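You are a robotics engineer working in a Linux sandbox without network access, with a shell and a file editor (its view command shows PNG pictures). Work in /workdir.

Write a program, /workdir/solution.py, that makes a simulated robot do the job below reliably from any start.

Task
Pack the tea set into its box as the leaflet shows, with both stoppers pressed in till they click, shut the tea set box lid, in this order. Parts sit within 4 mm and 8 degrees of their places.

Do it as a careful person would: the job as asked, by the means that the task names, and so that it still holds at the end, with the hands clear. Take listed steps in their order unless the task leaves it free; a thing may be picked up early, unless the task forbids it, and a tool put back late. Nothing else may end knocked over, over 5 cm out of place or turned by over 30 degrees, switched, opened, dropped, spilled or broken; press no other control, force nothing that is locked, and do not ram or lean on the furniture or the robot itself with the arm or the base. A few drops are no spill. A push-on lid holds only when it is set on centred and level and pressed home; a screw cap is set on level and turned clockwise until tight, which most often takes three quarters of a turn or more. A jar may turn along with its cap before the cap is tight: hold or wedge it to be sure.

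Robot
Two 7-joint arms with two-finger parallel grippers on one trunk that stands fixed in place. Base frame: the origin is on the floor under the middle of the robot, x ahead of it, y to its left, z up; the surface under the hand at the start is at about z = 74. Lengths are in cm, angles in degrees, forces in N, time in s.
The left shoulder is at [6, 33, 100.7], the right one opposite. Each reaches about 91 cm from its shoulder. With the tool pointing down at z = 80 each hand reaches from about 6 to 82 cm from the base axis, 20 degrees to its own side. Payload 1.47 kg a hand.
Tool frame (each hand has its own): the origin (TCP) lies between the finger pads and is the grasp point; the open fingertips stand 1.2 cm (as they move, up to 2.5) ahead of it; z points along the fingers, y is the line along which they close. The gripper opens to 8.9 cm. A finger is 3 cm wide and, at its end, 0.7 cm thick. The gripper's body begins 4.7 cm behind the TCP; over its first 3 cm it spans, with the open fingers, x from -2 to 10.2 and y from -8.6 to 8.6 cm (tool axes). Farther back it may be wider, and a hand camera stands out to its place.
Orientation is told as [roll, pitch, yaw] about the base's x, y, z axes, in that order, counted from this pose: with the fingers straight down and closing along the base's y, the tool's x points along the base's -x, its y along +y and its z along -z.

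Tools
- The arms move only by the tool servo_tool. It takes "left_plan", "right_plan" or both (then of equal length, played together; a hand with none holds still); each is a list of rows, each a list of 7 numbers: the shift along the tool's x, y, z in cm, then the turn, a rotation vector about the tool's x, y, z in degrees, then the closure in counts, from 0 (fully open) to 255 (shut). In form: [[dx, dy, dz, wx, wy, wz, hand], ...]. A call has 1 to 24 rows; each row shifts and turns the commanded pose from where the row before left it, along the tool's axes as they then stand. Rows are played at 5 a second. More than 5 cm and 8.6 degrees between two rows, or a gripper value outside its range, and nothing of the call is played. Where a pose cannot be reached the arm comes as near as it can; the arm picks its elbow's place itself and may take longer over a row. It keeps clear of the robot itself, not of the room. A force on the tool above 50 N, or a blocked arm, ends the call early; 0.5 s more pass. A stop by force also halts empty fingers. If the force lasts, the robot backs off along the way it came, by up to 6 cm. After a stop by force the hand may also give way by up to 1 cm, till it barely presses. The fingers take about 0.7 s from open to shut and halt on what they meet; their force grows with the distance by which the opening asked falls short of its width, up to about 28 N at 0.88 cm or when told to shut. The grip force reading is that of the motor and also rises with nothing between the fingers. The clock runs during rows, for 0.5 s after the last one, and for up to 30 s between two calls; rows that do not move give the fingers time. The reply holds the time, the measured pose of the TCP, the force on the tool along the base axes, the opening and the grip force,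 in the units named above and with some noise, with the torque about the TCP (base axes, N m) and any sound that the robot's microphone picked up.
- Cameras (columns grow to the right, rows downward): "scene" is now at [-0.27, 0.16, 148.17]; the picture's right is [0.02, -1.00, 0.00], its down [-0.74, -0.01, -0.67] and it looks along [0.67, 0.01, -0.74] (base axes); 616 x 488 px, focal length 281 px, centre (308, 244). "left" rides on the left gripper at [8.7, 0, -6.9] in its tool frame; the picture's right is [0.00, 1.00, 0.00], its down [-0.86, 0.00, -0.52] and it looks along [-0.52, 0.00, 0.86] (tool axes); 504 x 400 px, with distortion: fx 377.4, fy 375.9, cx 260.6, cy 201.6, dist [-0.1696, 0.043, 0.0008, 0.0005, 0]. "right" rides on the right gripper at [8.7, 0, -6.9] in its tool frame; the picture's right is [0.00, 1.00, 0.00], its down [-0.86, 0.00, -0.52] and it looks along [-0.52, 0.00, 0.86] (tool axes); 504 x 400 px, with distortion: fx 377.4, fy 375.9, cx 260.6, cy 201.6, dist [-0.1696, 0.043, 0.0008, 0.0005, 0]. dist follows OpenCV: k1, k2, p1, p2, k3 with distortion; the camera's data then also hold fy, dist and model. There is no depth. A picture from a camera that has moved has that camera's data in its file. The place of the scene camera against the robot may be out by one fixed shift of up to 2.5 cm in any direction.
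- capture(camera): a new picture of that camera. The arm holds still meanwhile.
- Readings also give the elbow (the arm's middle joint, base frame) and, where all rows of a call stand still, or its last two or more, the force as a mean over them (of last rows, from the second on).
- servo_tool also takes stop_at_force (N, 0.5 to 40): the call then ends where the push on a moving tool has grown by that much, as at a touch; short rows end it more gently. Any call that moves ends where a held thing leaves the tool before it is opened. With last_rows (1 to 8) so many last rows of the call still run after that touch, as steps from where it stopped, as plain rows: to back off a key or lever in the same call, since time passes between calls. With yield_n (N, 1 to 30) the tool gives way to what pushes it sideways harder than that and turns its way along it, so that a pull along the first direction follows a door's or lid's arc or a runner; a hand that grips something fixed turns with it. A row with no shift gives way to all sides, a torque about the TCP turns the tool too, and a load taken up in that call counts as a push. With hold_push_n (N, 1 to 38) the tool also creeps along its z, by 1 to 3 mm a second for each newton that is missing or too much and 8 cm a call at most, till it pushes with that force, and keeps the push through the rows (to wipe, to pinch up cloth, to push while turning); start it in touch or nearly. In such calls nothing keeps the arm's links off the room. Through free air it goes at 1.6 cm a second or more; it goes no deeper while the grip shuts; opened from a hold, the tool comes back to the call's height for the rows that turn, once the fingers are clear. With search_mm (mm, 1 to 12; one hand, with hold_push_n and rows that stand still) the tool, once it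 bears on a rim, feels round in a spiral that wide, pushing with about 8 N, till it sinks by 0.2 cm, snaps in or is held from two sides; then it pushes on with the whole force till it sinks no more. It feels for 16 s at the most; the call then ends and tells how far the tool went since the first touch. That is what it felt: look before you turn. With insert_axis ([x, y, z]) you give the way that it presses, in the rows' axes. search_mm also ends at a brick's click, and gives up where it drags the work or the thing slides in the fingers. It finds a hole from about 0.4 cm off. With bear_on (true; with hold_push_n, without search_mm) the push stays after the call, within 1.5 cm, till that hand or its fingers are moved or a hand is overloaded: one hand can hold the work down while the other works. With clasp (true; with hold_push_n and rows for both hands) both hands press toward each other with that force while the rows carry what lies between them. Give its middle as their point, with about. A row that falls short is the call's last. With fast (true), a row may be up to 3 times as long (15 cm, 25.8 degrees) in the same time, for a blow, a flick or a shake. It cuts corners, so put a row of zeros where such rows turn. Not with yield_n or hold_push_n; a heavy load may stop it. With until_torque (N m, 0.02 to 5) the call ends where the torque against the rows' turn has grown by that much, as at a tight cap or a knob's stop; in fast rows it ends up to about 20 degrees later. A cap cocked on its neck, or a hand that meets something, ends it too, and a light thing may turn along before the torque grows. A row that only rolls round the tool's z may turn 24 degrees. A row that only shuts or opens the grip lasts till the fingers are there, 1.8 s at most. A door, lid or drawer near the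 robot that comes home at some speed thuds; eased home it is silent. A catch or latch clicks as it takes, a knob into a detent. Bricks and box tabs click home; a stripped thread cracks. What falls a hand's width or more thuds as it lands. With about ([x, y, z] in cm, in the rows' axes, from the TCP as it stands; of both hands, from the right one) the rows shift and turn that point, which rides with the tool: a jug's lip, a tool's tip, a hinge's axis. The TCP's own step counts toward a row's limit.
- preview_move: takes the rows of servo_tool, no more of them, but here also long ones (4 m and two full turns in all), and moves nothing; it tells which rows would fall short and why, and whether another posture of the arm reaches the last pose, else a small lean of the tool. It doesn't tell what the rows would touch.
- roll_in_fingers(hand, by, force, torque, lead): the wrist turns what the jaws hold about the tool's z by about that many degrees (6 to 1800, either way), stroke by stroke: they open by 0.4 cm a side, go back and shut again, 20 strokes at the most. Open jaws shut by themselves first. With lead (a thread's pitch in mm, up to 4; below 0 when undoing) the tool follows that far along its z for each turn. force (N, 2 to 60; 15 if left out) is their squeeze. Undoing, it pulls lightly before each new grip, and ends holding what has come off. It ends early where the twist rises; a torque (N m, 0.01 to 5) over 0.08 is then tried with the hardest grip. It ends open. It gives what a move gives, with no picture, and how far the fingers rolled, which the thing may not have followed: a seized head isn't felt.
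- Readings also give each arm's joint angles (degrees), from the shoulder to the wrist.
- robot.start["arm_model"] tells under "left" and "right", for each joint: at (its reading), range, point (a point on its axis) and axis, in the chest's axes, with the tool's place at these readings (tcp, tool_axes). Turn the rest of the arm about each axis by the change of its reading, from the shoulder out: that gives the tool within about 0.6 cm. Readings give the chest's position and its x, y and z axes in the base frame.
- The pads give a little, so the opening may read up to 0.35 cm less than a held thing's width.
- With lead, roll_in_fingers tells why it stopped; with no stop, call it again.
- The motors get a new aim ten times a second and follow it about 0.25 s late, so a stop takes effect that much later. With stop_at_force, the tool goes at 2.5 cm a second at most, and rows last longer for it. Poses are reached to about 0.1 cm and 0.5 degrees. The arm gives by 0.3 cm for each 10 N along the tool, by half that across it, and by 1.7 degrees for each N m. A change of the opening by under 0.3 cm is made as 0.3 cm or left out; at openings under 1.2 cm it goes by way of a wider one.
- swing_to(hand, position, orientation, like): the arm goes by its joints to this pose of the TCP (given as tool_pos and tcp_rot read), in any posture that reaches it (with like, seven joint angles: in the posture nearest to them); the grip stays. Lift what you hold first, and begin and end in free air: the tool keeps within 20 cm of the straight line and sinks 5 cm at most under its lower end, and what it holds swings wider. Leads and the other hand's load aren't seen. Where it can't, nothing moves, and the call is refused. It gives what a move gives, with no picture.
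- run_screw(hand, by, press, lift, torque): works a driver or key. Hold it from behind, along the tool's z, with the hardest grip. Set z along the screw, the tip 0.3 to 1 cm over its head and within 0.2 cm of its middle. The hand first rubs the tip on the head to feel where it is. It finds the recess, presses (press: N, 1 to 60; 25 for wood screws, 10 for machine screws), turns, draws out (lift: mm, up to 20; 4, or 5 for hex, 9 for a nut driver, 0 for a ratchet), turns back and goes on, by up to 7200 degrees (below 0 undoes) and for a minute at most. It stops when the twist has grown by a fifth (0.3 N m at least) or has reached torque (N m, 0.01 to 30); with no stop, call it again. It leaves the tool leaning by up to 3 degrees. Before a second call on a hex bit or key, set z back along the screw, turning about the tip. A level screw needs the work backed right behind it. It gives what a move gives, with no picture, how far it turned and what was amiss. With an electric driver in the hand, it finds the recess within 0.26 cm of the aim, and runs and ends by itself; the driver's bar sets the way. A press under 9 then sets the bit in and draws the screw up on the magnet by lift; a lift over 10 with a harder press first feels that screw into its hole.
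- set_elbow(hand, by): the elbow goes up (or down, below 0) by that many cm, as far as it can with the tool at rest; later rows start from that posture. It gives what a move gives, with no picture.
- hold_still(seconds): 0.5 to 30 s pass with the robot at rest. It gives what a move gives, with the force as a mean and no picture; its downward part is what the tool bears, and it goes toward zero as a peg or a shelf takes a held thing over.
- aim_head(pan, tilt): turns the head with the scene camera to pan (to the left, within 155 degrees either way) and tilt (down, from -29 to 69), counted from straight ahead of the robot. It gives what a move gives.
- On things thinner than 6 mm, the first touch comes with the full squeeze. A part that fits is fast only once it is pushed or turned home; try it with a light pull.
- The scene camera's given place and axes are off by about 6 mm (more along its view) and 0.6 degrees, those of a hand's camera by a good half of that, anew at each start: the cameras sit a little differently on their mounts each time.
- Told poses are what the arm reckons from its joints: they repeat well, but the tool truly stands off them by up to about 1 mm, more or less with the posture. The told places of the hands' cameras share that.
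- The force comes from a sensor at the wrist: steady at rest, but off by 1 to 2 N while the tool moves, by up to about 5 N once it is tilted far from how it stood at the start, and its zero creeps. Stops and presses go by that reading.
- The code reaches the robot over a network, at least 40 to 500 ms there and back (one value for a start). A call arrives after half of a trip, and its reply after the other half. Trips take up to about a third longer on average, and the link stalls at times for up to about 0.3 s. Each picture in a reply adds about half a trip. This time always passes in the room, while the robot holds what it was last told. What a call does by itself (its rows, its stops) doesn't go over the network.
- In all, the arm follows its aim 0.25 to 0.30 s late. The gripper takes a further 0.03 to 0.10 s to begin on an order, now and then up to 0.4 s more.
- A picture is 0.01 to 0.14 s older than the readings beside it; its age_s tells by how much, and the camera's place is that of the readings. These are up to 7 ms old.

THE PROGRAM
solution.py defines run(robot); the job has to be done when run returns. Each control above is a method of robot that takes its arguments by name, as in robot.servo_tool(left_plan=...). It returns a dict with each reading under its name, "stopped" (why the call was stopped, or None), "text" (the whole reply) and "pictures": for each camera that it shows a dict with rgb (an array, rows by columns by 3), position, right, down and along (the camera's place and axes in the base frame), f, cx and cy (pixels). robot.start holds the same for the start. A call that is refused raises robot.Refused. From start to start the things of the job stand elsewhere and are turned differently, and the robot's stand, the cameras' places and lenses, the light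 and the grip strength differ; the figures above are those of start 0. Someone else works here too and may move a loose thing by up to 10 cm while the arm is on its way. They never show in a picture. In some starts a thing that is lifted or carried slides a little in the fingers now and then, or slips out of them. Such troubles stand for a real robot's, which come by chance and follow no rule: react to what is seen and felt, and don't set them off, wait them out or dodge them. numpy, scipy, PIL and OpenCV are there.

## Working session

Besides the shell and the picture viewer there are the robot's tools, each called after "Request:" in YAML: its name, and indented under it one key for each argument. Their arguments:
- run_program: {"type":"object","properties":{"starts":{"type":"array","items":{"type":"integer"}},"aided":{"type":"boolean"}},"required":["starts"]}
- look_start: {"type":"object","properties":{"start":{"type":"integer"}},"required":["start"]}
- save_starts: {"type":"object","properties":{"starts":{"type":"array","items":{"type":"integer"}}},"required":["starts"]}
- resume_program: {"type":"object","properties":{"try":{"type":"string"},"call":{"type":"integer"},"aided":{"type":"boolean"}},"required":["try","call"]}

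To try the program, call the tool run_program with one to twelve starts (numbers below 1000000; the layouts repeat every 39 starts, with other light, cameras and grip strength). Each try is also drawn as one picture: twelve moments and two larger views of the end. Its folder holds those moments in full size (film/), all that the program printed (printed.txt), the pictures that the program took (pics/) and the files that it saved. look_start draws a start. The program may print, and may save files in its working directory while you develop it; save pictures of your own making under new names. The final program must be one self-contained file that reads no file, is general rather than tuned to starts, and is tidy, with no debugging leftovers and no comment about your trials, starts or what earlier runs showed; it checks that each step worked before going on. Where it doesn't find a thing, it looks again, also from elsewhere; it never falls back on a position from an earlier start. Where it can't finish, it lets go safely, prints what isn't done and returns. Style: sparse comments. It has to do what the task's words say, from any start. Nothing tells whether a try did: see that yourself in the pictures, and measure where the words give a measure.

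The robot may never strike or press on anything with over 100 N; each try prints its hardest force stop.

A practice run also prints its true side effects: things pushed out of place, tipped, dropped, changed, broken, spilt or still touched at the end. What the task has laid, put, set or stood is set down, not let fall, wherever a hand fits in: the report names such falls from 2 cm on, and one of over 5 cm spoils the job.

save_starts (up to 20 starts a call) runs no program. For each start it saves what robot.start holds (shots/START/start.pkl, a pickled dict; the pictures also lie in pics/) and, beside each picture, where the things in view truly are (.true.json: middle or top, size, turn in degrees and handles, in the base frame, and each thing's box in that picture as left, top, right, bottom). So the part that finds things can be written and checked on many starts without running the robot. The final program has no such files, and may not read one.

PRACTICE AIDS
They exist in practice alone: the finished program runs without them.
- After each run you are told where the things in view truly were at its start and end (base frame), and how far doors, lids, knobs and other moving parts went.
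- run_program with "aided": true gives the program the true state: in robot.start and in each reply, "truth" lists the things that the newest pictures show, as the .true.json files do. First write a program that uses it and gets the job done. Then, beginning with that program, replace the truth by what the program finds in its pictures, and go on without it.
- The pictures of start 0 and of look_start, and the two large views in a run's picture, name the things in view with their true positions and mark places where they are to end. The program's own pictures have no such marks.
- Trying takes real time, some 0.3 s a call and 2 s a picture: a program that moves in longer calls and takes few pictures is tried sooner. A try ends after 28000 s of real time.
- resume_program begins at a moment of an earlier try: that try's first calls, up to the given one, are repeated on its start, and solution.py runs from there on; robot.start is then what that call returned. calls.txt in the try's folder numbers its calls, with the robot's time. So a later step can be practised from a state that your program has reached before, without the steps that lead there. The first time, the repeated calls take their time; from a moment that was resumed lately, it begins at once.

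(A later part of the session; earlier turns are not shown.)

```bash
cd /workdir; cat dev/trace.py; ls shots/11 shots/11/pics; python3 - <<'E'
import json,glob
for f in sorted(glob.glob('/workdir/shots/11/pics/*.true.json')):
    d=json.load(open(f)); d=d if isinstance(d,list) else d.get('things',d)
    print(f,[q['name'] for q in d])
    for q in d:
        if 'box' in q['name']: print(q)
E
cat dev/stubs.py; cat dev/mock.py
```

```text
# ---- development tracing
import pickle, traceback, sys, time
_LOG, _PICS, _TXT = [], [], []
np.set_printoptions(precision=2, suppress=True, linewidth=200)
def _say(*a): _TXT.append(' '.join(str(x) for x in a))
def _elbow(h, out):
    a = copy.copy(next(a for a in _P.arms if a.side == h)); a.reading = out
    return np.round(out[h + '_elbow'] - a.chain.forward(a.chain.solve(a.state[None])[0])[2][0, 3]).astype(int)
class _Robot:
    def __init__(s, r): s.r, s.start, s.Refused, s.n, s.clock, s.truth = r, r.start, r.Refused, 0, 0, []
    def __getattr__(s, name):
        def call(**k):
            out = getattr(s.r, name)(**k); s.n += 1; s.clock = out.get('clock', s.clock)
            who = [f.name for f in traceback.extract_stack()[:-1] if f.name not in ('w', '<module>', 'run', 'work', 'play', 'follow', '_run0') and 'solution' in f.filename][-4:]
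            if len(_PICS) >= _LIMIT['pics']: raise _Abort
            if name == 'capture':
                p = dict(out['pictures'][k['camera']]); p['rgb'] = cv2.imencode('.png', p['rgb'])[1]
                arm = next((a for a in _P.arms if a.side == k['camera']), None); s.truth = out.get('truth', [])
                _PICS.append(dict(n=s.n, who=who, pic=p, side=k['camera'], truth=s.truth, tool=arm and arm.pose, opening=arm and float(arm.read('opening')), eye=arm and arm.eye.copy(), balance=arm and arm.balance.copy(),
                                  box=_P.world.box.copy(), angle=_P.world.angle, load=arm and arm.load and (arm.load.kind.name, arm.load.pose.copy()), parts=[(q.kind.name, q.pose.copy(), q.seat and SEATS.index(q.seat)) for q in _P.world.parts]))
                _say(s.n, 'PIC', len(_PICS) - 1, k['camera'], '>'.join(who))
            else:
                h = k.get('hand') or ('left' if 'left_plan' in k else 'right')
                heard = [l for l in out['text'].splitlines() if l.startswith('heard')]
                _say(s.n, '%.0f' % s.clock, h[0], '>'.join(who), len(k.get(h + '_plan', [])), np.array(out[h + '_tool_pos']), np.array(out[h + '_tcp_rot']), 'F', np.array(out[h + '_wrist_force']), 'o', out[h + '_opening'], out[h + '_grip_force'], 'J', np.round(out[h + '_joint angles']).astype(int), 'M', np.array(out[h + '_moment']), *heard, (out['stopped'] or '')[:90])
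            return out
        return call
def _wrap(name):
    f = globals()[name]
    def w(view, *a, **k):
        r = f(view, *a, **k)
        caller = sys._getframe(1).f_code.co_name
        if caller not in ('fit_part', 'judge', 'find_pockets', 'turn_of'):
            T0 = a[1] if name != 'find_pockets' else a[0]; B = k.get('axes', a[5] if len(a) > 5 else None); B = T0 if B is None else B
            _say('   ', caller, getattr(a[0], 'name', 'box'), 'agree %.2f' % r[1], 'd', twist(inverse(B) @ r[0] @ inverse(T0) @ B)[:3], 'rot', B[:3, :3].T @ Rotation.from_matrix(r[0][:3, :3] @ T0[:3, :3].T).as_rotvec(degrees=True))
        return r
    globals()[name] = w
for _n in ('fit', 'fit_part', 'find_pockets'): _wrap(_n)
_judge = judge
def judge(view, guesses):
    o = _judge(view, guesses)
    if sys._getframe(1).f_code.co_name == 'inspect': _say('    judge', [(v.kind.name, round(float(v.score), 2), round(float(v.shown), 2), (v.pose - guesses[0][1])[:2, 3].round(2).tolist()) for v in o])
    return o
_print = print
class _Abort(BaseException): pass
_LIMIT = dict(pics=150, prints=10)
_NP = [0]
def print(*a):
    _say('!!', *a); _print('[%d]' % _P.robot.n, *a); _NP[0] += 1
    if _NP[0] == _LIMIT['prints']: _LIMIT['pics'] = 0; raise _Abort
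def _true(part):
    tr = _P.robot.truth; box = [t for t in tr if t['name'] == 'tea set box']; key = part.kind.name.split()[-1]
    ts = [t for t in tr if t['name'].endswith(key)]
    if not ts: return None
    t = min(ts, key=lambda t: norm(np.array(t['centre']) - apply(part.pose, (0, 0, part.kind.height / 2))))
    ref = _P.world.seat_pose(part.seat) if part.seat else part.pose
    be = np.r_[np.array(box[0]['centre'][:2]) - _P.world.box[:2, 3], 0] if box else np.zeros(3)
    d = (np.array(t['centre']) - be * bool(part.seat) - apply(ref, (-0.75 * (part.kind is POT), 0, part.kind.height / 2))) @ ref[:3, :3]
    return None if norm(d) > 3 else ('true', d.round(2).tolist(), 'yaw', round(wrap(t['yaw'] - yaw_of(ref), part.kind.period or 1e-9)), 'tilt', t.get('tilt'), 'box', be[:2].round(2).tolist())
def _meth(cls, name, show):
    f = getattr(cls, name)
    def w(self, *a, **k):
        r = f(self, *a, **k); _say('  ##', name, show(self, a, r)); return r
    setattr(cls, name, w)
_meth(Packer, 'calibrate', lambda s, a, r: (a[0].eye, a[0].balance, s.world.box[:3, 3], round(yaw_of(s.world.box), 2)))
_meth(World, 'note', lambda s, a, r: 'missing ' + ','.join(k.name for k in s.missing().elements()) + ' | extra ' + ','.join(k.name for k in (Counter(p.kind for p in s.parts) - Counter(q.kind for q in SEATS)).elements()))
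_meth(Packer, 'reach_for', lambda s, a, r: (a[0].kind.name, a[0].at, round(yaw_of(a[0].pose)), r.arm.side, r.take, r.put, r.short, _true(a[0])))
_meth(Packer, 'feel_down', lambda s, a, r: (r, round(a[0].state[2] - a[1][2], 2)))
_meth(Packer, 'check_box', lambda s, a, r: (s.world.angle, s.world.box[:2, 3], yaw_of(s.world.box)))
_meth(Packer, 'seek', lambda s, a, r: (a[0].kind.name, a[0].at, [(t['name'], t['centre'], t.get('tilt')) for t in s.robot.truth if t.get('tilt', 0) > 3 or norm(np.array(t['centre'][:2]) - a[0].at[:2]) < 6]))
_meth(Packer, 'sits_well', lambda s, a, r: (a[1].kind.name, bool(r), twist(inverse(s.world.seat_pose(a[1].seat)) @ a[1].pose), _true(a[1])))
_Packer = Packer
def Packer(robot):
    global _P
    _P = _Packer(robot); return _P
_run0 = run
def run(robot):
    t0 = time.process_time()
    try: _run0(_Robot(robot))
    except _Abort: _print('aborted')
    except Exception: _print(traceback.format_exc()[-350:]); _say(traceback.format_exc())
    finally:
        open('trace.txt', 'w').write('\n'.join(_TXT)); pickle.dump(_PICS, open('pics.pkl', 'wb'))
        np.savez_compressed('map.npz', seen=_P.world.seen, bare=_P.world.bare, clutter=_P.world.clutter)
        _print('calls', _P.robot.n, 'pics', len(_PICS), 'cpu %.0f' % (time.process_time() - t0))
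shots/11:
pics
start.pkl

shots/11/pics:
000_left.json
000_left.png
000_left.true.json
000_right.json
000_right.png
000_right.true.json
000_scene.json
000_scene.png
000_scene.true.json
/workdir/shots/11/pics/000_left.true.json ['tea set box', 'celadon pot', 'celadon pot lid', 'celadon pitcher', 'celadon strainer', 'small caddy', 'small caddy', 'celadon cup', 'celadon cup', 'celadon cup', 'celadon cup', 'celadon cup', 'celadon cup', 'clay tea pet', 'clay lid rest', 'bamboo scoop']
{'name': 'tea set box', 'centre': [65.5, 3.0, 75.8], 'size': [36.4, 22.4, 3.7], 'yaw': -95.0, 'tilt': 0, 'foot_top_z': [74.0, 77.7], 'box': [25, 199, 275, 336]}
/workdir/shots/11/pics/000_right.true.json ['tea set box', 'celadon pot', 'celadon pot lid', 'celadon pitcher', 'celadon strainer', 'small caddy', 'small caddy', 'celadon cup', 'celadon cup', 'celadon cup', 'celadon cup', 'celadon cup', 'celadon cup', 'clay tea pet', 'clay lid rest', 'bamboo scoop']
{'name': 'tea set box', 'centre': [65.5, 3.0, 75.8], 'size': [36.4, 22.4, 3.7], 'yaw': -95.0, 'tilt': 0, 'foot_top_z': [74.0, 77.7], 'box': [244, 162, 486, 297]}
/workdir/shots/11/pics/000_scene.true.json ['tea set box', 'celadon pot', 'celadon pot lid', 'celadon pitcher', 'celadon strainer', 'small caddy', 'small caddy', 'celadon cup', 'celadon cup', 'celadon cup', 'celadon cup', 'celadon cup', 'celadon cup', 'clay tea pet', 'clay lid rest', 'bamboo scoop']
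{'name': 'tea set box', 'centre': [65.5, 3.0, 75.8], 'size': [36.4, 22.4, 3.7], 'yaw': -95.0, 'tilt': 0, 'foot_top_z': [74.0, 77.7], 'box': [249, 218, 354, 279]}
Packer.check_box=Packer.inspect=lambda *a:None
Packer.sight_load=lambda p,arm,j:(p.look(arm),Part(arm.load.kind,arm.pose@arm.load.pose))
Packer.refit_box=lambda *a:True
Packer.sits_well=lambda p,v,part:True
import os
if os.environ.get('DUMP'):
    _route=Planner.route
    def route(pl,arm,goal):
        try: return _route(pl,arm,goal)
        except Mishap:
            pickle.dump((pl,arm,goal),open('/tmp/fail%d.pkl'%arm.robot.n,'wb'));raise KeyError('route')
    Planner.route=route
Packer.feel_down=lambda p,arm,goal,m:arm.line(goal)
Packer.press_home=lambda p,arm,goal:arm.line(goal) or True
_tow=Packer.tow
def tow(p,part):
    plan=p.planner.towing(part,p.free_arms())
    if plan:
        tip=apply(tool_frame(plan[1][[1,-1]]),[(-1.5,0,tip_ahead(0))])[:,0];l=apply(inverse(part.pose),tip);e=np.sign(l[0,0]);s=np.sign(l[1,1]-l[0,1])*e;q=next(q for q in p.robot.parts if q[0] is SCOOP)
        a=s*5*(len(plan[1])-2);p.robot.log.append('tow %s..%s %s %s %d'%(plan[1][1].round(),plan[1][-1].round(),l.round(1).tolist(),plan[0].side,a))
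        def forget(part,r):
            p.robot.held.clear();q[1]=part.pose@frame((-5*e,0,0),a)@frame((5*e,0,0));del p.world.forget;p.world.forget(part,r)
        p.world.forget=forget;return _tow(p,part)
    return False
Packer.tow=tow
# kinematic stand-in for the robot, with perfect sight: runs the job's logic on the 39 layouts
from load import *
import sol_all as S
from data import parts,STARTS,survey
import pickle,sys,time,traceback,collections
from multiprocessing import Pool
cv2.setNumThreads(1)
NAME={'pet':'tea pet','rest':'lid rest'};K={k.name:k for k in KINDS}
class Robot:
    class Refused(Exception): pass
    def __init__(s,n):
        s.start=pickle.load(open(f'/workdir/shots/{n}/start.pkl','rb'));s.r={k:v for k,v in s.start.items() if k!='pictures'};s.calls=s.pics=0;s.n=n
        box,P=parts(n);s.box=frame([*box['centre'][:2],74],box['yaw'])
        s.parts=[[K[NAME.get(k,k)],frame([*t['centre'][:2],74],t['yaw'] if K[NAME.get(k,k)].period else 0)] for k,t in P]
        for k in (Counter(q.kind for q in SEATS)-Counter(q[0] for q in s.parts)).elements():
            free=[c for c in grid(np.arange(36,60,2),np.arange(-44,44,2),[74]) if all(norm(c-q[1][:3,3])>9 for q in s.parts) and (np.abs(apply(inverse(s.box),c))[:2]>[24,17]).any()]
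            s.parts.append([k,frame(min(free,key=lambda c:norm(c-s.box[:3,3])))])
        s.held={};s.log=[]
    def put(s,h,T,q=None):
        a=s.arms[h];s.r=dict(s.r,stopped=None,text='heard: snap');s.calls+=1
        s.r[h+'_tool_pos']=T[:3,3];s.r[h+'_tcp_rot']=Rotation.from_matrix(T[:3,:3]@DOWN).as_euler('xyz',degrees=True);a.reading=s.r
        if q is None:
            q,ok=a.chain.solve(a.state[None]);q=np.degrees(q[0])
            if not ok[0]: s.log.append('unreached %s'%a.state.round())
        s.r[h+'_joint angles']=q
        if h in s.held: s.held[h][0][1]=T@s.held[h][1]
        return s.r
    def swing_to(s,hand,position,orientation,like):
        T=frame(position);T[:3,:3]=Rotation.from_euler('xyz',orientation,degrees=True).as_matrix()@DOWN;return s.put(hand,T,like)
    def servo_tool(s,left_plan=None,right_plan=None,**k):
        h='left' if left_plan else 'right';T=s.arms[h].pose
        for row in left_plan or right_plan: T=T@frame(row[:3],row[3:6])
        o=8.88*(1-row[6]/255);was=s.r[h+'_opening'];s.r=dict(s.r)
        if h in s.held and o>was: s.held.pop(h)
        if h not in s.held and o<was:
            q=min(s.parts,key=lambda q:norm(apply(q[1],(0,0,q[0].contact))-apply(T,(0,0,1.5))))
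            if norm(apply(q[1],(0,0,q[0].contact))-apply(T,(0,0,1.5)))<2.5 and o<q[0].width: s.held[h]=(q,inverse(T)@q[1])
            elif h in s.lid(): o=max(o,s.lid()[h])
        s.r[h+'_opening']=s.held[h][0][0].width if h in s.held else o
        return s.put(h,T)
    def lid(s): return {h:3.2 if abs(apply(inverse(s.box),a.pose[:3,3])[0])<3 else 0.4 for h,a in s.arms.items() if abs(abs(wrap(a.state[3]-yaw_of(s.box)))-90)<3 and not a.load and a.opening<3 and a.state[2]>77}
    def capture(s,camera):
        s.pics+=1;T=s.arms[camera].pose@CAMERA;p=dict(s.start['pictures'][camera],position=T[:3,3],right=T[:3,0],down=T[:3,1],along=T[:3,2]);return dict(pictures={camera:p})
def prepare(p):
    R=p.robot;w=p.world;n=R.n;R.arms={a.side:a for a in p.arms}
    for a in p.arms[::-1]: a.swing(a.posture_at(a.home));a.wide_view=a.look()
    v=View(R.start['pictures']['scene'] if n not in STARTS else [o for o in survey(n)[0] if o[1]=='scene'][0][3]);B,_,_=find_box(v)
    w.box=R.box;v.pose[:2,3]+=w.box[:2,3]-B[:2,3];w.furnish(v)
    if n not in STARTS and not -50<w.leaflet[1,3]-w.box[1,3]<-32:
        f=S.find_leaflet;S.find_leaflet=lambda *a:frame((w.front+58,w.box[1,3]-43,74),-90);w.furnish(v);S.find_leaflet=f
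    w.R=R;w.bare[:]=True;S.WORLD=w
def note(w,view):
    w.seen+=w.in_view(view,w.cells)
    for k,T in w.R.parts:
        if abs(T[2,3]-74)<.7 and w.in_view(view,T[None,:3,3])[0] and all(norm(q.at-T[:3,3])>2 for q in w.parts): w.parts.append(Part(k,frame([*T[:2,3],74],yaw_of(T)),trust=1))
Packer.prepare=prepare;World.note=note
exec(open('/workdir/dev/stubs.py').read())
def one(n):
    R=Robot(n);t0=time.process_time();S.print=lambda *a:R.log.append('!%d '%R.calls+' '.join(map(str,a)))
    if 'Packer0' not in globals():
        globals()['Packer0']=1
        for nm,tag in(('stage','S'),('take_lid','L')):
            def mk(f,tag):
                def g(p,*a,**k): p.robot.log.append(tag+(':'+a[0].kind.name if tag=='S' else a[0].arm.side[0]+'%d'%a[0].angles[-1]));return f(p,*a,**k)
                return g
            setattr(Packer,nm,mk(getattr(Packer,nm),tag))
    S.print=lambda *a:(R.log.append("!%d "%R.calls+" ".join(map(str,a))),sum(l[0]=="!" for l in R.log)>3 and 1/0)
    try: S.run(R)
    except Exception: R.log.append(traceback.format_exc()[-300:] if "ZeroDiv" not in traceback.format_exc() else "ABORT")
    w=S.WORLD;left=[q.kind.name for q in SEATS if not any(k is q.kind and norm((T-w.seat_pose(q))[:3,3])<1 for k,T in R.parts)]
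    log=[k+('x%d'%c if c>1 else '') for k,c in collections.Counter(R.log).items()]
    return '%d calls %d pics %d cpu %.0f lid %d %s %s'%(n,R.calls,R.pics,time.process_time()-t0,w.angle,'LEFT %s'%left if left else '',' | '.join(log)[:700])
if __name__=='__main__':
    with Pool(2) as pool:
        for r in pool.imap(one,list(map(int,sys.argv[1:])) or range(39)): print(r,flush=True)
```

```bash
cd /workdir/dev; cat > b1.py <<'E'
def body(pk, w, robot):
    arm = pk.arms[0]; w.angle = 108
    def angle():
        pk.look(arm); t = [q for q in robot.truth if 'box lid' in q['name']]
        if not t:
            pk.look_from_head(); t = [q for q in robot.truth if 'box lid' in q['name']]
        return t[0] if t else None
    for a in (90, 84, 80, 77, 74, 71):
        m = pk.planner.lid_move([arm], w.angle, a)
        pk.take_lid(m); pk.swing_lid(m); held = angle(); F = arm.read('wrist_force') - m.idle; pk.let_lid_go(arm); r = robot.hold_still(seconds=2); now = angle()
        _print(a, held and held.get('now'), now and now.get('now'), F, m.give, 'thud' in r['text'] + arm.sounds); arm.sounds = ''
        if a == 90: _print(now)
        if now is None: break
        w.angle = now['now']
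        if w.angle < 50: break
E
./py resume.py 029_start50 110 b1.py; ./tr.sh 029_start50 105 116 200
```

```text
105 193 l raise_lid>lead_lid>swing_lid 5 [65.25 3.02 100.49] [0. 39.7 174.3] F [0.2 -3.5 -0.7] o 3.2 10.8 
106 195 l raise_lid>lead_lid>swing_lid 5 [71.18 2.45 102.31] [0. 39.9 174.4] F [-0.8 -1.4 3.7] o 3.2 11.6 
107 197 l raise_lid>lead_lid>swing_lid 5 [77.4 1.86 102.53] [0. 39.7 174.4] F [-0.4 -1. -1.8] o 3.2 10.6 
108 200 l raise_lid>lead_lid>swing_lid 4 [81.88 1.4 101.62] [0. 39.9 174.4] F [0.3 -1. 2.3] o 3.2 10.9 
109 201 l lead_lid>let_lid_go>grip 1 [81.89 1.42 101.47] [0. 39.9 174.4] F [-0.1 -1.2 1.1] o 4.75 0.1 
110 202 l lead_lid>let_lid_go>line 6 [79.35 1.67 104.5] [0. 39.9 174.4] F [-0.3 -1. 1.2] o 4.75 0.0 
111 204 l travel>go>swing 0 [79.55 1.71 103.77] [-0.4 60. 174.1] F [-0.4 -1.3 2.4] o 4.75 0.2 
112 PIC 42 left take_lid>look>look
113 206 l take_lid>align>line 3 [80.87 1.57 102.99] [-0.3 59.9 174.2] F [-0.3 -1.5 2.2] o 4.75 0.0 
114 208 l lead_lid>take_lid>line 6 [83.03 1.31 101.81] [-0.3 59.9 174.2] F [-0.6 -1.4 2.4] o 4.75 0.0 
115 208 l lead_lid>take_lid>grip 1 [83.03 1.3 101.81] [-0.3 59.9 174.2] F [-0.6 -1.9 2.3] o 3.2 10.6 
116 210 l lid_lowered>lead_lid>swing_lid 5 [77.2 1.85 103.] [-0.1 60. 174.3] F [-0.1 -2.6 4.1] o 3.2 10.8 
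```

Request:
resume_program:
  try: "029_start50"
  call: 110
  aided: true

```text
start 50: the program ran to its end; ended at 220 s after 17 calls; force stops 0; side effects: none; picture: runs/033_start50/film.png
truly, at the start (base frame, cm): tea set box middle [65.5, 3.0, 75.8], turned -95.0 degrees; celadon pot middle [70.2, 39.4, 76.4], turned 163.0 degrees; celadon pot lid middle [46.1, 8.2, 75.4], turned 92.0 degrees; celadon pitcher middle [70.8, -25.9, 76.6], turned -101.0 degrees; celadon strainer middle [74.6, -38.0, 75.2], turned -146.0 degrees; small caddy middle [44.7, 38.4, 76.5], turned 50.0 degrees; small caddy middle [53.3, -24.1, 76.5], turned 0.0 degrees; celadon cup middle [52.2, 27.3, 75.5], turned -125.0 degrees; celadon cup middle [58.7, 40.2, 75.5], turned 121.0 degrees; celadon cup middle [43.6, 28.8, 75.5], turned -160.0 degrees; celadon cup middle [43.3, -22.8, 75.5], turned -167.0 degrees; celadon cup middle [53.8, -31.3, 75.5], turned 175.0 degrees; celadon cup middle [45.5, -5.3, 75.5], turned -76.0 degrees; clay tea pet middle [71.6, 28.7, 75.4], turned -25.0 degrees; clay lid rest middle [53.4, -39.4, 75.3], turned -178.0 degrees; bamboo scoop middle [77.6, -23.9, 74.7], turned -93.0 degrees
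truly, at the end (base frame, cm): tea set box middle [65.6, 3.0, 75.8], turned -95.0 degrees; celadon pot middle [70.2, 39.4, 76.4], turned 163.0 degrees; celadon pot lid middle [46.1, 8.2, 75.4], turned 92.0 degrees; celadon pitcher middle [70.8, -25.9, 76.6], turned -101.0 degrees; celadon strainer middle [74.6, -38.0, 75.2], turned -146.0 degrees; small caddy middle [44.7, 38.4, 76.5], turned 50.0 degrees; small caddy middle [53.3, -24.1, 76.5], turned 0.0 degrees; celadon cup middle [52.2, 27.3, 75.5], turned -125.0 degrees; celadon cup middle [58.7, 40.2, 75.5], turned 121.0 degrees; celadon cup middle [43.6, 28.8, 75.5], turned -160.0 degrees; celadon cup middle [43.3, -22.8, 75.5], turned -167.0 degrees; celadon cup middle [53.8, -31.3, 75.5], turned 175.0 degrees; celadon cup middle [45.5, -5.3, 75.5], turned -76.0 degrees; clay tea pet middle [71.6, 28.7, 75.4], turned -25.0 degrees; clay lid rest middle [53.4, -39.4, 75.3], turned -178.0 degrees; bamboo scoop middle [77.6, -23.9, 74.7], turned -93.0 degrees
90 None None [ 0.2 -0.9  0.1] [-0.04  0.  ] False
None
calls 17 pics 7 cpu 1
```

```bash
cd /workdir/dev; cat > b1.py <<'E'
def body(pk, w, robot):
    arm = pk.arms[0]; w.angle = 108
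    def angle():
        v = pk.look_from_head(); mask = ndimage.binary_fill_holes(ndimage.binary_closing(box_coloured(v) & ndimage.binary_dilation(box_drawn(v, w.box, 108) | box_drawn(v, w.box, 60) | box_drawn(v, w.box, 80), iterations=8), iterations=10))
        A = np.arange(0, 115, 1.0); s = [np.count_nonzero(mask & d) / np.count_nonzero(mask | d) for a in A for d in [box_drawn(v, w.box, a)]]
        return A[np.argmax(s)], round(max(s), 2)
    pk.park(arm); _print('start', angle())
    for a in (90, 84, 80, 77, 74, 71):
        m = pk.planner.lid_move([arm], w.angle, a)
        pk.take_lid(m); pk.swing_lid(m); F = arm.read('wrist_force') - m.idle; pk.let_lid_go(arm); r = robot.hold_still(seconds=2); pk.park(arm); now = angle()
        _print(a, now, F, m.give, 'thud' in r['text'] + arm.sounds); arm.sounds = ''
        w.angle = 108 if now[0] > 100 else a
        if now[0] < 50: break
E
./py resume.py 029_start50 110 b1.py
```

```text
(no output)
```

Request:
resume_program:
  try: "029_start50"
  call: 110

```text
start 50: the program ran to its end; ended at 317 s after 75 calls; force stops 0; side effects: none; picture: runs/034_start50/film.png
truly, at the start (base frame, cm): tea set box middle [65.5, 3.0, 75.8], turned -95.0 degrees; celadon pot middle [70.2, 39.4, 76.4], turned 163.0 degrees; celadon pot lid middle [46.1, 8.2, 75.4], turned 92.0 degrees; celadon pitcher middle [70.8, -25.9, 76.6], turned -101.0 degrees; celadon strainer middle [74.6, -38.0, 75.2], turned -146.0 degrees; small caddy middle [44.7, 38.4, 76.5], turned 50.0 degrees; small caddy middle [53.3, -24.1, 76.5], turned 0.0 degrees; celadon cup middle [52.2, 27.3, 75.5], turned -125.0 degrees; celadon cup middle [58.7, 40.2, 75.5], turned 121.0 degrees; celadon cup middle [43.6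, 28.8, 75.5], turned -160.0 degrees; celadon cup middle [43.3, -22.8, 75.5], turned -167.0 degrees; celadon cup middle [53.8, -31.3, 75.5], turned 175.0 degrees; celadon cup middle [45.5, -5.3, 75.5], turned -76.0 degrees; clay tea pet middle [71.6, 28.7, 75.4], turned -25.0 degrees; clay lid rest middle [53.4, -39.4, 75.3], turned -178.0 degrees; bamboo scoop middle [77.6, -23.9, 74.7], turned -93.0 degrees
truly, at the end (base frame, cm): tea set box middle [65.6, 3.0, 75.8], turned -95.0 degrees; celadon pot middle [70.2, 39.4, 76.4], turned 163.0 degrees; celadon pot lid middle [46.1, 8.2, 75.4], turned 92.0 degrees; celadon pitcher middle [70.8, -25.9, 76.6], turned -101.0 degrees; celadon strainer middle [74.6, -38.0, 75.2], turned -146.0 degrees; small caddy middle [44.7, 38.4, 76.5], turned 50.0 degrees; small caddy middle [53.3, -24.1, 76.5], turned 0.0 degrees; celadon cup middle [52.2, 27.3, 75.5], turned -125.0 degrees; celadon cup middle [58.7, 40.2, 75.5], turned 121.0 degrees; celadon cup middle [43.6, 28.8, 75.5], turned -160.0 degrees; celadon cup middle [43.3, -22.8, 75.5], turned -167.0 degrees; celadon cup middle [53.8, -31.3, 75.5], turned 175.0 degrees; celadon cup middle [45.5, -5.3, 75.5], turned -76.0 degrees; clay tea pet middle [71.6, 28.7, 75.4], turned -25.0 degrees; clay lid rest middle [53.4, -39.4, 75.3], turned -178.0 degrees; bamboo scoop middle [77.6, -23.9, 74.7], turned -93.0 degrees
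start (np.float64(113.0), np.float64(0.96))
90 (np.float64(113.0), np.float64(0.95)) [ 0.  -0.4 -0.7] [ 0.02 -0.04] False
84 (np.float64(113.0), np.float64(0.95)) [ 0.2 -0.1 -0.7] [-0.02 -0.02] False
80 (np.float64(113.0), np.float64(0.96)) [ 0.  -1.3  2. ] [-0.05  0.09] False
77 (np.float64(75.0), np.float64(0.95)) [ 0.8  0.4 -1.1] [ 0.02 -0.03] False
74 (np.float64(0.0), np.float64(0.95)) [-0.1 -1.1  0.2] [-0.03  0.01] True
calls 75 pics 13 cpu 3
```

```bash
cd /workdir/dev; python3 - <<'E'
s=open('stubs.py').read()
i=s.index('_tow=Packer.tow')
s=s[:i]+'''_towing=Planner.towing
def towing(pl,part,arms):
    r=_towing(pl,part,arms);pl.world.last_tow=r;return r
Planner.towing=towing
_forget=World.forget
def forget(w,part,r):
    if sys._getframe(1).f_code.co_name=='tow':
        arm,st=w.last_tow;R=arm.robot;q=next(q for q in R.parts if q[0] is SCOOP);R.held.clear()
        tip=apply(tool_frame(st[[1,-1]]),[(-1.5,0,tip_ahead(0)-1)])[:,0];l=apply(inverse(part.pose),tip);e=np.sign(l[0,0]);far=np.sign(l[0,1])
        if abs(l[0,1])<1.5: q[1]=part.pose@frame((0,-2.3*np.sign(l[0,1]-l[1,1]),0));R.log.append('stroke '+arm.side[0])
        else: a=-far*e*5*(len(st)-2);q[1]=part.pose@frame((-5*e,0,0),a)@frame((5*e,0,0));R.log.append('hook %s %d'%(arm.side[0],a))
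    return _forget(w,part,r)
World.forget=forget
'''
open('stubs.py','w').write(s)
E
sed -i 's/LID_OPEN, LID_POISED = 108, 68 /LID_OPEN, LID_POISED = 108, 77 /' ../src/a_models.py; cat load.py; cat py
cat > b1.py <<'E'
def body(pk, w, robot):
    arm = pk.arms[0]; w.angle = 108
    def angle():
        v = pk.look_from_head(); mask = ndimage.binary_fill_holes(ndimage.binary_closing(box_coloured(v) & ndimage.binary_dilation(box_drawn(v, w.box, 108) | box_drawn(v, w.box, 60) | box_drawn(v, w.box, 80), iterations=8), iterations=10))
        A = np.arange(0, 115, 0.5); s = [np.count_nonzero(mask & d) / np.count_nonzero(mask | d) for a in A for d in [box_drawn(v, w.box, a)]]
        return float(A[np.argmax(s)])
    for a in (79, 78, 77, 76, 75):
        m = pk.planner.lid_move([arm], w.angle, a)
        pk.take_lid(m); pk.swing_lid(m); F = arm.read('wrist_force') - m.idle; pk.let_lid_go(arm); pk.park(arm); now = [angle()]
        for i in range(3): r = robot.hold_still(seconds=20); now.append(angle())
        _print(a, now, F, m.give, 'thud' in r['text'] + arm.sounds); arm.sounds = ''
        w.angle = 108 if now[-1] > 100 else a
        if now[-1] < 50: break
E
./py resume.py 029_start50 110 b1.py; (./py mock.py > /tmp/mock1.txt 2>&1 &)
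```

```text
import glob
SRC=''.join(open(f).read() for f in sorted(glob.glob('/workdir/src/*.py')))
open('/tmp/sol_all.py','w').write(SRC)
import sys;sys.path.insert(0,'/tmp')
from sol_all import *
np.set_printoptions(precision=2,suppress=True,linewidth=170)
#!/bin/sh
cd /workdir/dev; PYTHONPATH=/workdir/dev:$PYTHONPATH exec python3 -W ignore "$@"
```

Request:
resume_program:
  try: "029_start50"
  call: 110

```text
start 50: the program ran to its end; ended at 444 s after 57 calls; force stops 0; side effects: none; picture: runs/035_start50/film.png
truly, at the start (base frame, cm): tea set box middle [65.5, 3.0, 75.8], turned -95.0 degrees; celadon pot middle [70.2, 39.4, 76.4], turned 163.0 degrees; celadon pot lid middle [46.1, 8.2, 75.4], turned 92.0 degrees; celadon pitcher middle [70.8, -25.9, 76.6], turned -101.0 degrees; celadon strainer middle [74.6, -38.0, 75.2], turned -146.0 degrees; small caddy middle [44.7, 38.4, 76.5], turned 50.0 degrees; small caddy middle [53.3, -24.1, 76.5], turned 0.0 degrees; celadon cup middle [52.2, 27.3, 75.5], turned -125.0 degrees; celadon cup middle [58.7, 40.2, 75.5], turned 121.0 degrees; celadon cup middle [43.6, 28.8, 75.5], turned -160.0 degrees; celadon cup middle [43.3, -22.8, 75.5], turned -167.0 degrees; celadon cup middle [53.8, -31.3, 75.5], turned 175.0 degrees; celadon cup middle [45.5, -5.3, 75.5], turned -76.0 degrees; clay tea pet middle [71.6, 28.7, 75.4], turned -25.0 degrees; clay lid rest middle [53.4, -39.4, 75.3], turned -178.0 degrees; bamboo scoop middle [77.6, -23.9, 74.7], turned -93.0 degrees
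truly, at the end (base frame, cm): tea set box middle [65.6, 3.0, 75.8], turned -95.0 degrees; celadon pot middle [70.2, 39.4, 76.4], turned 163.0 degrees; celadon pot lid middle [46.1, 8.2, 75.4], turned 92.0 degrees; celadon pitcher middle [70.8, -25.9, 76.6], turned -101.0 degrees; celadon strainer middle [74.6, -38.0, 75.2], turned -146.0 degrees; small caddy middle [44.7, 38.4, 76.5], turned 50.0 degrees; small caddy middle [53.3, -24.1, 76.5], turned 0.0 degrees; celadon cup middle [52.2, 27.3, 75.5], turned -125.0 degrees; celadon cup middle [58.7, 40.2, 75.5], turned 121.0 degrees; celadon cup middle [43.6, 28.8, 75.5], turned -160.0 degrees; celadon cup middle [43.3, -22.8, 75.5], turned -167.0 degrees; celadon cup middle [53.8, -31.3, 75.5], turned 175.0 degrees; celadon cup middle [45.5, -5.3, 75.5], turned -76.0 degrees; clay tea pet middle [71.6, 28.7, 75.4], turned -25.0 degrees; clay lid rest middle [53.4, -39.4, 75.3], turned -178.0 degrees; bamboo scoop middle [77.6, -23.9, 74.7], turned -93.0 degrees
79 [77.0, 77.0, 77.0, 77.0] [ 0.2 -0.6 -1.2] [-0.04 -0.03] False
78 [76.5, 76.5, 76.5, 76.5] [-0.1  2.1  0.1] [0.06 0.  ] False
77 [0.0, 0.0, 0.0, 0.0] [ 0.3 -0.3  0. ] [-0.01 -0.  ] True
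calls 57 pics 17 cpu 3
```

```bash
cd /workdir/runs; for d in */; do if [ -f $d/trace.txt ]; then grep -H -B3 -A1 "left the tool" $d/trace.txt | cut -c1-260 | sed 's/J \[[^]]*\]//; s/M \[[^]]*\]//; s/trace.txt//' ; grep -H "## seek" $d/trace.txt | cut -c1-300; fi; done | head -90; cat /tmp/mock1.txt
```

```text
021_start12//-383 927 l take_lid>travel>go>swing 0 [ 69.18  -5.9  103.51] [  0.   43.8 179.2] F [-1.2 -0.2 -0.9] o 4.8 0.0   
021_start12//-384 930 l find>lid_held>take_lid>line 8 [ 71.64  -5.79 101.11] [  0.1  43.9 179.4] F [-1.4 -0.2 -0.8] o 4.8 0.1   
021_start12//-385 933 l find>lid_held>take_lid>grip 1 [ 71.63  -5.66 101.14] [  0.   44.1 179.5] F [-0.8  2.9 -0.3] o 3.2 11.4   
021_start12//:386 938 l fill>find>lid_held>swing_lid 24 [47.58 -5.61 95.52] [  0.   44.  179.5] F [-1.3 -0.6 -1.3] o 2.75 0.1   stopped in row 23 (left hand): the held thing left the tool; the comman
021_start12//:!! swinging the lid was stopped: stopped in row 23 (left hand): the held thing left the tool; the commanded pose is now the measured one; looking again
021_start12//-387 940 r survey>travel>go>swing 0 [ 52.23 -63.5   98.59] [ -0.2  30.8 172. ] F [-0.5  0.7  0.6] o 4.75 0.1   
027_start53//-94 170 r lead_lid>take_lid>align>line 3 [ 74.98  13.88 102.56] [   0.4   68.  -179.8] F [ 0.1  0.1 -0.4] o 4.83 0.0   
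027_start53//-95 172 r lid_lowered>lead_lid>take_lid>line 7 [ 77.3   13.92 101.63] [   0.4   68.  -179.8] F [-0.1  0.  -0.5] o 4.83 0.0   
027_start53//-96 174 r lid_lowered>lead_lid>take_lid>grip 1 [ 77.3   13.92 101.61] [   0.4   68.  -179.8] F [ 0.9  0.8 -0.5] o 3.2 11.7   
027_start53//:97 178 r clear_behind_lid>lid_lowered>lead_lid>swing_lid 24 [48.67 13.98 89.68] [ -0.1  59.9 179.9] F [ 0.3  0.2 -0.3] o 2.75 0.0   heard: thud stopped in row 22 (right hand): the held 
027_start53//-98 179 r swing_lid>lose_lid>let_lid_go>grip 1 [48.69 13.95 89.63] [  0.   59.9 180. ] F [ 0.1  0.1 -0.4] o 4.83 0.0   
027_start53//-99 181 r swing_lid>lose_lid>let_lid_go>line 5 [45.23 13.93 91.62] [  0.   59.9 180. ] F [ 0.2  0.  -0.4] o 4.83 0.0   
027_start53//:!! Setback: the lid got away from the hand: stopped in row 22 (right hand): the held thing left the tool; the commanded pose is now the measured one
027_start53//-100 184 r check_lid>park>go>swing 0 [ 34.4  -23.43 103.72] [  0.2   3.5 167.4] F [0.1 0.  0. ] o 4.83 0.1   
027_start64//-114 197 l pack>take>align>line 3 [85.36 34.02 81.3 ] [  0.1  23.9 149.1] F [-0.1  0.4  0.5] o 8.36 0.1   
027_start64//-115 199 l fill>pack>take>line 7 [85.34 34.05 78.37] [  0.1  23.9 149.1] F [-0.1  0.5  0.5] o 8.36 0.1   
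027_start64//-116 201 l fill>pack>take>grip 1 [85.33 34.05 78.37] [  0.2  23.9 149.1] F [0.1 0.5 0.5] o 6.96 27.9   
027_start64//:117 203 l fill>pack>take>line 5 [85.31 34.03 82.36] [  0.1  23.9 149.1] F [-0.1  0.4  0.6] o 6.24 0.2   stopped in row 5 (left hand): the held thing left the tool; the commanded pose is
027_start64//:!! Setback: lifting the pot was stopped: stopped in row 5 (left hand): the held thing left the tool; the commanded pose is now the measured one
027_start64//-118 205 l attempt>recover>line 6 [85.33 34.01 87.38] [  0.1  23.9 149.1] F [-0.1  0.4  0.3] o 6.24 0.0   
027_start64//trace.txt:  ## seek ('pot', array([85.16, 34.11, 77.99]), [('celadon pot', [85.6, 34.0, 76.4], 0)])
029_start44//-110 226 l fill>pack>take>line 8 [79.84 41.13 78.34] [   0.    11.9 -156.5] F [0.1 0.5 0.4] o 8.44 0.0   
029_start44//-111 227 l fill>pack>take>grip 1 [79.84 41.1  78.39] [   0.1   11.9 -156.5] F [-0.2 -0.3  1.2] o 7.22 27.6   
029_start44//-112 229 l fill>pack>take>line 5 [79.86 41.11 82.4 ] [   0.    11.9 -156.5] F [ 0.2  0.3 -0.7] o 7.22 27.9   
029_start44//:113 232 l pack>carry>go>swing 0 [73.47 41.19 85.82] [   0.1   12.3 -147.8] F [-0.8  0.7 -0.4] o 6.14 0.1   stopped (left hand): the held thing left the tool; the commanded pose is now the meas
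029_start44//:!! Setback: the left hand did not arrive: stopped (left hand): the held thing left the tool; the commanded pose is now the measured one
029_start44//-114 234 l attempt>recover>line 6 [73.64 41.1  91.02] [   0.2   12.4 -148. ] F [0.  0.4 0.3] o 6.14 0.1   
--
029_start44//-124 249 l pack>take>align>line 3 [86.22 42.55 81.15] [  -0.1   35.8 -137.6] F [0.3 1.3 0.7] o 8.44 0.0   
029_start44//-125 251 l fill>pack>take>line 7 [86.21 42.57 78.23] [  -0.1   35.9 -137.6] F [0.1 1.3 0.6] o 8.44 0.0   
029_start44//-126 252 l fill>pack>take>grip 1 [86.21 42.56 78.2 ] [  -0.1   35.8 -138.1] F [0.3 1.4 0.6] o 7.22 25.3   
029_start44//:127 254 l fill>pack>take>line 5 [86.22 42.52 82.24] [  -0.1   35.8 -138.1] F [0.2 1.4 0.4] o 6.25 0.1   stopped in row 5 (left hand): the held thing left the tool; the commanded pose is
029_start44//:!! Setback: lifting the pot was stopped: stopped in row 5 (left hand): the held thing left the tool; the commanded pose is now the measured one
029_start44//-128 256 l attempt>recover>line 6 [86.22 42.49 87.19] [  -0.1   35.8 -138.1] F [0.2 1.5 0.5] o 6.25 0.1   
029_start44//trace.txt:  ## seek ('pot', array([73.05, 40.92, 81.43]), [('celadon pot', [78.3, 42.0, 76.4], 0)])
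029_start44//trace.txt:  ## seek ('pot', array([86.27, 42.57, 78.04]), [('celadon pot', [86.3, 42.3, 76.4], 0)])
029_start50//-231 386 l attempt>bring_lid_to>lead_lid>swing_lid 5 [55.02  4.05 91.23] [  0.  -20.1  -5.7] F [ 0.7 -0.1 -0.7] o 3.2 10.2   
029_start50//-232 387 l attempt>bring_lid_to>lead_lid>swing_lid 5 [58.98  3.68 96.04] [  0.  -20.   -5.7] F [-0.3 -0.1 -0.3] o 3.2 10.2   
029_start50//-233 389 l attempt>bring_lid_to>lead_lid>swing_lid 4 [62.59  3.35 98.76] [  0.  -19.9  -5.7] F [ 1.4 -1.4 -3.4] o 3.17 9.9   
029_start50//:234 390 l attempt>bring_lid_to>lead_lid>swing_lid 4 [ 66.79   2.88 100.74] [ -0.1 -20.   -5.8] F [-0.4 -0.8  0.4] o 2.77 0.0   stopped in row 4 (left hand): the held thing left the 
029_start50//-235 391 l swing_lid>lose_lid>let_lid_go>grip 1 [ 66.76   2.86 100.9 ] [ -0.1 -20.2  -5.7] F [-1.2 -0.4  2.8] o 4.75 0.6   
029_start50//-236 393 l swing_lid>lose_lid>let_lid_go>line 6 [ 65.45   2.97 104.69] [ -0.1 -20.1  -5.8] F [ 0.  -0.8  0.5] o 4.75 0.1   heard: thud 
029_start50//:!! Setback: the lid got away from the hand: stopped in row 4 (left hand): the held thing left the tool; the commanded pose is now the measured one
029_start50//-237 396 l check_box>park>go>swing 0 [ 27.97  48.02 111.96] [   0.1   10.  -169.9] F [ 0.3 -0.7  0. ] o 4.75 0.2   
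029_start53//-41 90 r pack>take>align>line 3 [ 46.92 -27.79  81.83] [ -0.2   0.1 -90. ] F [0.1 0.  0.1] o 6.66 0.1   
029_start53//-42 92 r fill>pack>take>line 7 [ 47.01 -27.76  78.88] [ -0.2   0.1 -90. ] F [0.3 0.  0.2] o 6.66 0.0   
029_start53//-43 93 r fill>pack>take>grip 1 [ 47.01 -27.77  78.89] [ -0.2   0.1 -90. ] F [-0.1 -0.1  0.5] o 5.47 25.6   
029_start53//:44 94 r fill>pack>take>line 6 [ 46.99 -27.78  82.09] [ -0.2   0.1 -90. ] F [-0.1 -0.1  0.1] o 4.49 0.1   stopped in row 5 (right hand): the held thing left the tool; the commanded pose 
029_start53//:!! Setback: lifting the white caddy was stopped: stopped in row 5 (right hand): the held thing left the tool; the commanded pose is now the measured one
029_start53//-45 96 r attempt>recover>line 6 [ 46.95 -27.76  87.14] [  0.    0.1 -90. ] F [0.1 0.  0. ] o 4.49 0.0   
029_start53//trace.txt:  ## seek ('white caddy', array([ 46.97, -27.79,  77.2 ]), [('small caddy', [46.8, -27.7, 76.5], 0)])
029_start64//-78 146 r pack>take>align>line 3 [ 50.25 -23.33  83.44] [   0.     0.1 -177.4] F [-0.1  0.3 -0.2] o 6.31 0.1   
029_start64//-79 148 r fill>pack>take>line 8 [ 50.27 -23.29  80.42] [   0.     0.1 -177.4] F [ 0.2  0.2 -0.2] o 6.31 0.1   
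029_start64//-80 149 r fill>pack>take>grip 1 [ 50.27 -23.29  80.44] [   0.     0.1 -177.4] F [0.3 0.1 0.2] o 5.28 27.8   
029_start64//:81 151 r fill>pack>take>line 5 [ 50.25 -23.32  84.48] [   0.     0.1 -177.4] F [-0.1  0.2 -0.1] o 4.2 0.0   stopped in row 5 (right hand): the held thing left the tool; the commanded po
029_start64//:!! Setback: lifting the pitcher was stopped: stopped in row 5 (right hand): the held thing left the tool; the commanded pose is now the measured one
029_start64//-82 153 r attempt>recover>line 6 [ 50.22 -23.31  89.51] [   0.     0.1 -177.4] F [ 0.   0.3 -0.5] o 4.2 0.1   
029_start64//trace.txt:  ## seek ('pitcher', array([ 50.22, -23.32,  78.04]), [('celadon pitcher', [50.0, -23.4, 76.6], 0)])
029_start69//-88 178 r pack>take>align>line 3 [ 64.38 -31.98  83.45] [  0.    0.  167.3] F [ 0.2  0.3 -0.2] o 6.37 0.0   
029_start69//-89 180 r fill>pack>take>line 8 [ 64.33 -31.97  80.4 ] [  0.    0.  167.3] F [-0.1  0.2 -0.1] o 6.37 0.0   
029_start69//-90 181 r fill>pack>take>grip 1 [ 64.33 -31.98  80.43] [  0.    0.  167.2] F [ 0.1 -0.1  0.8] o 5.28 28.2   
029_start69//:91 183 r fill>pack>take>line 6 [ 64.38 -31.99  84.4 ] [  0.    0.  167.3] F [ 0.2  0.2 -0.1] o 4.16 0.1   stopped in row 6 (right hand): the held thing left the tool; the commanded pose is now
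029_start69//:!! Setback: lifting the pitcher was stopped: stopped in row 6 (right hand): the held thing left the tool; the commanded pose is now the measured one
029_start69//-92 185 r attempt>recover>line 6 [ 64.33 -31.97  89.41] [  0.    0.  167.3] F [ 0.2  0.3 -0.1] o 4.16 0.1   
029_start69//trace.txt:  ## seek ('pitcher', array([ 64.42, -32.  ,  77.97]), [('celadon pitcher', [63.3, -38.2, 76.8], 95)])
0 calls 299 pics 64 cpu 44 lid 0  S:pot lidx2 | Lr20 | Ll0 | !299 The tea set is packed and the lid is shut.
1 calls 274 pics 61 cpu 40 lid 0  S:pot | Lr0 | !274 The tea set is packed and the lid is shut.
2 calls 270 pics 60 cpu 38 lid 0  Lr0 | !270 The tea set is packed and the lid is shut.
3 calls 299 pics 67 cpu 33 lid 0  S:pitcher | S:scoop | hook r -25 | Ll77 | Lr0 | !299 The tea set is packed and the lid is shut.
4 calls 264 pics 58 cpu 42 lid 0  Lr0 | !264 The tea set is packed and the lid is shut.
5 calls 278 pics 61 cpu 40 lid 0  S:scoop | hook r -15 | Ll0 | !278 The tea set is packed and the lid is shut.
6 calls 303 pics 65 cpu 46 lid 0  S:potx2 | Lr45 | Ll0 | !303 The tea set is packed and the lid is shut.
7 calls 329 pics 68 cpu 37 lid 0  S:white caddy | S:white stopperx2 | Lr45 | S:cup | Ll0 | !329 The tea set is packed and the lid is shut.
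```

```bash
cd /workdir/dev; cat > tlid3.py <<'E'
from mock import *
def setup(n):
    R=Robot(n);p=Packer(R);p.prepare();return R,p
if __name__=='__main__':
  for n in map(int,sys.argv[1:]):
    R,p=setup(n);w=p.world;pl=p.planner
    print('layout',n,w.box[:2,3],round(yaw_of(w.box)),'front',w.front)
    tilts=np.arange(-80,101,4)
    for arm in p.arms:
        for h in (90,-90):
            row=[]
            for angle in (108,96,84,72,60,48,36,24,12,0):
                ok=np.zeros(len(tilts),bool)
                for x in (-1.2,-0.95,-0.5,0,0.5,0.95):
                    st=arm.chain.unwound(pinch_states(w.box,angle,grid([h],[x],tilts)))
                    with pl.supposing(angle,{}): ok|=pl.room(arm,st,TAB_GAPE)>0.12
                row.append('%d..%d'%(tilts[ok][0],tilts[ok][-1]) if ok.any() else '-')
            print('  ',arm.side[0],h,' '.join(r.rjust(8) for r in row))
E
./py tlid3.py 3 11 25; cat /tmp/mock1.txt | cut -c1-200
```

```text
layout 3 [70.   4.5] -94 front 43.0
   l 90   52..68   36..64   24..60   16..56    4..56   -4..52  -16..48  -20..40  -12..36    0..32
   l -90 -68..-52 -64..-36 -60..-24 -56..-16  -56..-4   -52..4  -48..16  -40..24  -36..16   -32..4
   r 90        -   52..72   36..68   24..64   16..64    4..60   -4..56  -12..52  -12..48    0..44
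   r -90        - -72..-52 -68..-36 -64..-24 -64..-16  -60..-4   -56..4  -52..12  -48..16   -44..4
layout 11 [65.5  3. ] -95 front 37.5
   l 90   40..64   28..60   20..60    8..56    0..52  -12..52  -24..48  -24..40  -12..36    0..28
   l -90 -64..-40 -60..-28 -60..-16  -56..-8   -52..4  -52..12  -48..24  -40..28  -36..16   -28..4
   r 90   52..72   36..68   24..64   16..64    4..60   -4..60  -16..56  -24..52  -12..48    0..44
   r -90 -72..-52 -68..-36 -64..-24 -64..-16  -60..-4   -60..8  -56..16  -52..24  -48..16   -44..4
layout 25 [60.  4.] -90 front 38.0
   l 90   24..60   16..60    8..60   -4..56  -12..56  -24..52  -36..48  -24..44  -12..36    0..32
   l -90 -60..-24 -60..-16  -60..-8   -56..4  -56..16  -52..24  -48..36  -44..28  -36..16   -32..4
   r 90   32..64   24..64   16..64    4..60   -4..60  -16..56  -28..56  -24..52  -12..44    0..40
   r -90 -64..-32 -64..-24 -64..-16  -60..-4   -60..4  -56..16  -56..28  -52..28  -44..16   -40..4
0 calls 299 pics 64 cpu 44 lid 0  S:pot lidx2 | Lr20 | Ll0 | !299 The tea set is packed and the lid is shut.
1 calls 274 pics 61 cpu 40 lid 0  S:pot | Lr0 | !274 The tea set is packed and the lid is shut.
2 calls 270 pics 60 cpu 38 lid 0  Lr0 | !270 The tea set is packed and the lid is shut.
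3 calls 299 pics 67 cpu 33 lid 0  S:pitcher | S:scoop | hook r -25 | Ll77 | Lr0 | !299 The tea set is packed and the lid is shut.
4 calls 264 pics 58 cpu 42 lid 0  Lr0 | !264 The tea set is packed and the lid is shut.
5 calls 278 pics 61 cpu 40 lid 0  S:scoop | hook r -15 | Ll0 | !278 The tea set is packed and the lid is shut.
6 calls 303 pics 65 cpu 46 lid 0  S:potx2 | Lr45 | Ll0 | !303 The tea set is packed and the lid is shut.
7 calls 329 pics 68 cpu 37 lid 0  S:white caddy | S:white stopperx2 | Lr45 | S:cup | Ll0 | !329 The tea set is packed and the lid is shut.
8 calls 345 pics 70 cpu 48 lid 0  S:black stopper | S:pot lidx2 | Lr20 | S:cup | Lr0 | !345 The tea set is packed and the lid is shut.
9 calls 290 pics 61 cpu 42 lid 0  S:cupx2 | Lr45 | Ll0 | !290 The tea set is packed and the lid is shut.
```

```bash
cd /workdir/dev; cat > tlid4.py <<'E'
from tlid3 import *
for n in map(int,sys.argv[1:]):
    R,p=setup(n);w=p.world;pl=p.planner
    print('layout',n,w.box[:2,3],round(yaw_of(w.box)),'front',w.front)
    tilts=np.arange(-20,91,2)
    for arm in p.arms:
        print(arm.side,pl.lid_move([arm],108,0) is not None,pl.lid_move([arm],108,20) is not None)
        for x in (-1.2,-0.95,-0.5,0,0.5,0.95):
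            row=[]
            for angle in (108,96,84,72,60,48,36,24,12,0):
                st=arm.chain.unwound(pinch_states(w.box,angle,grid([90],[x],tilts)))
                with pl.supposing(angle,{}):
                    ok=pl.room(arm,st,TAB_GAPE)>0.12
                    if angle in (0,108): ok&=pl.room(arm,backed_off(st,HOVER),TAB_GAPE)>0.1
                row.append('%d..%d'%(tilts[ok][0],tilts[ok][-1]) if ok.any() else '-')
            print('  ',arm.side[0],'%5.2f'%x,' '.join(r.rjust(8) for r in row))
E
./py tlid4.py 3 11
```

```text
layout 3 [70.   4.5] -94 front 43.0
left False False
   l -1.20   54..66   40..66   30..62   18..58   16..56   28..52   40..48        -        -        -
   l -0.95   52..66   40..66   28..62   18..58   14..56   26..52   38..48        -        -        -
   l -0.50        -   38..56   28..62   18..58    8..54   20..52   32..48        -        -        -
   l  0.00        -   38..46   26..58   16..58    6..54   10..52   22..46   34..42        -        -
   l  0.50        -   36..56   26..60   16..58    4..54   -6..50   -6..46    6..42   18..36   30..32
   l  0.95        -   36..46   24..58   14..56    4..54   -6..50  -16..46  -20..42  -14..36   -2..32
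right False False
   r -1.20        -   54..74   40..70   30..66   20..64   28..60   40..58   52..54        -        -
   r -0.95        -   54..74   40..70   30..66   18..64   26..60   38..58   50..54        -        -
   r -0.50        -   52..56   40..68   28..66   18..64   20..60   32..58   44..54        -        -
   r  0.00        -        -   38..58   28..66   16..62   10..60   22..58   34..54   46..50        -
   r  0.50        -   50..56   36..68   26..66   16..62    6..60   -4..56    6..54   18..48   30..44
   r  0.95        -        -   36..58   24..64   14..62    4..60   -4..56  -12..52  -14..48   -2..44
layout 11 [65.5  3. ] -95 front 37.5
left False True
   l -1.20   42..64   32..62   22..60   12..58   16..54   28..52   40..48        -        -        -
   l -0.95   42..64   32..62   22..60   12..58   14..54   26..52   38..48        -        -        -
   l -0.50   40..44   30..56   20..60   10..58    8..54   20..52   32..48        -        -        -
   l  0.00        -   30..46   20..58   10..56   -2..54   10..50   22..46   34..42        -        -
   l  0.50   38..44   28..56   18..58    8..56   -2..54  -12..50   -6..46    6..42   18..36   30..30
   l  0.95        -   26..46   18..58    8..56   -2..54  -14..50  -20..46  -20..42  -14..36   -2..30
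right False False
   r -1.20   50..70   40..68   28..66   18..64   16..62   28..60   40..58   52..54        -        -
   r -0.95   50..70   38..68   28..66   18..64   14..62   26..60   38..58   50..54        -        -
   r -0.50        -   38..56   28..66   16..64    8..62   20..60   32..58   44..54        -        -
   r  0.00        -   36..46   26..58   16..64    6..62   10..60   22..56   34..54   46..48        -
   r  0.50        -   36..56   24..66   14..64    4..62   -6..60   -6..56    6..54   18..48   30..44
   r  0.95        -   34..46   24..58   14..62    4..62   -6..58  -16..56  -20..52  -14..48   -2..44
```

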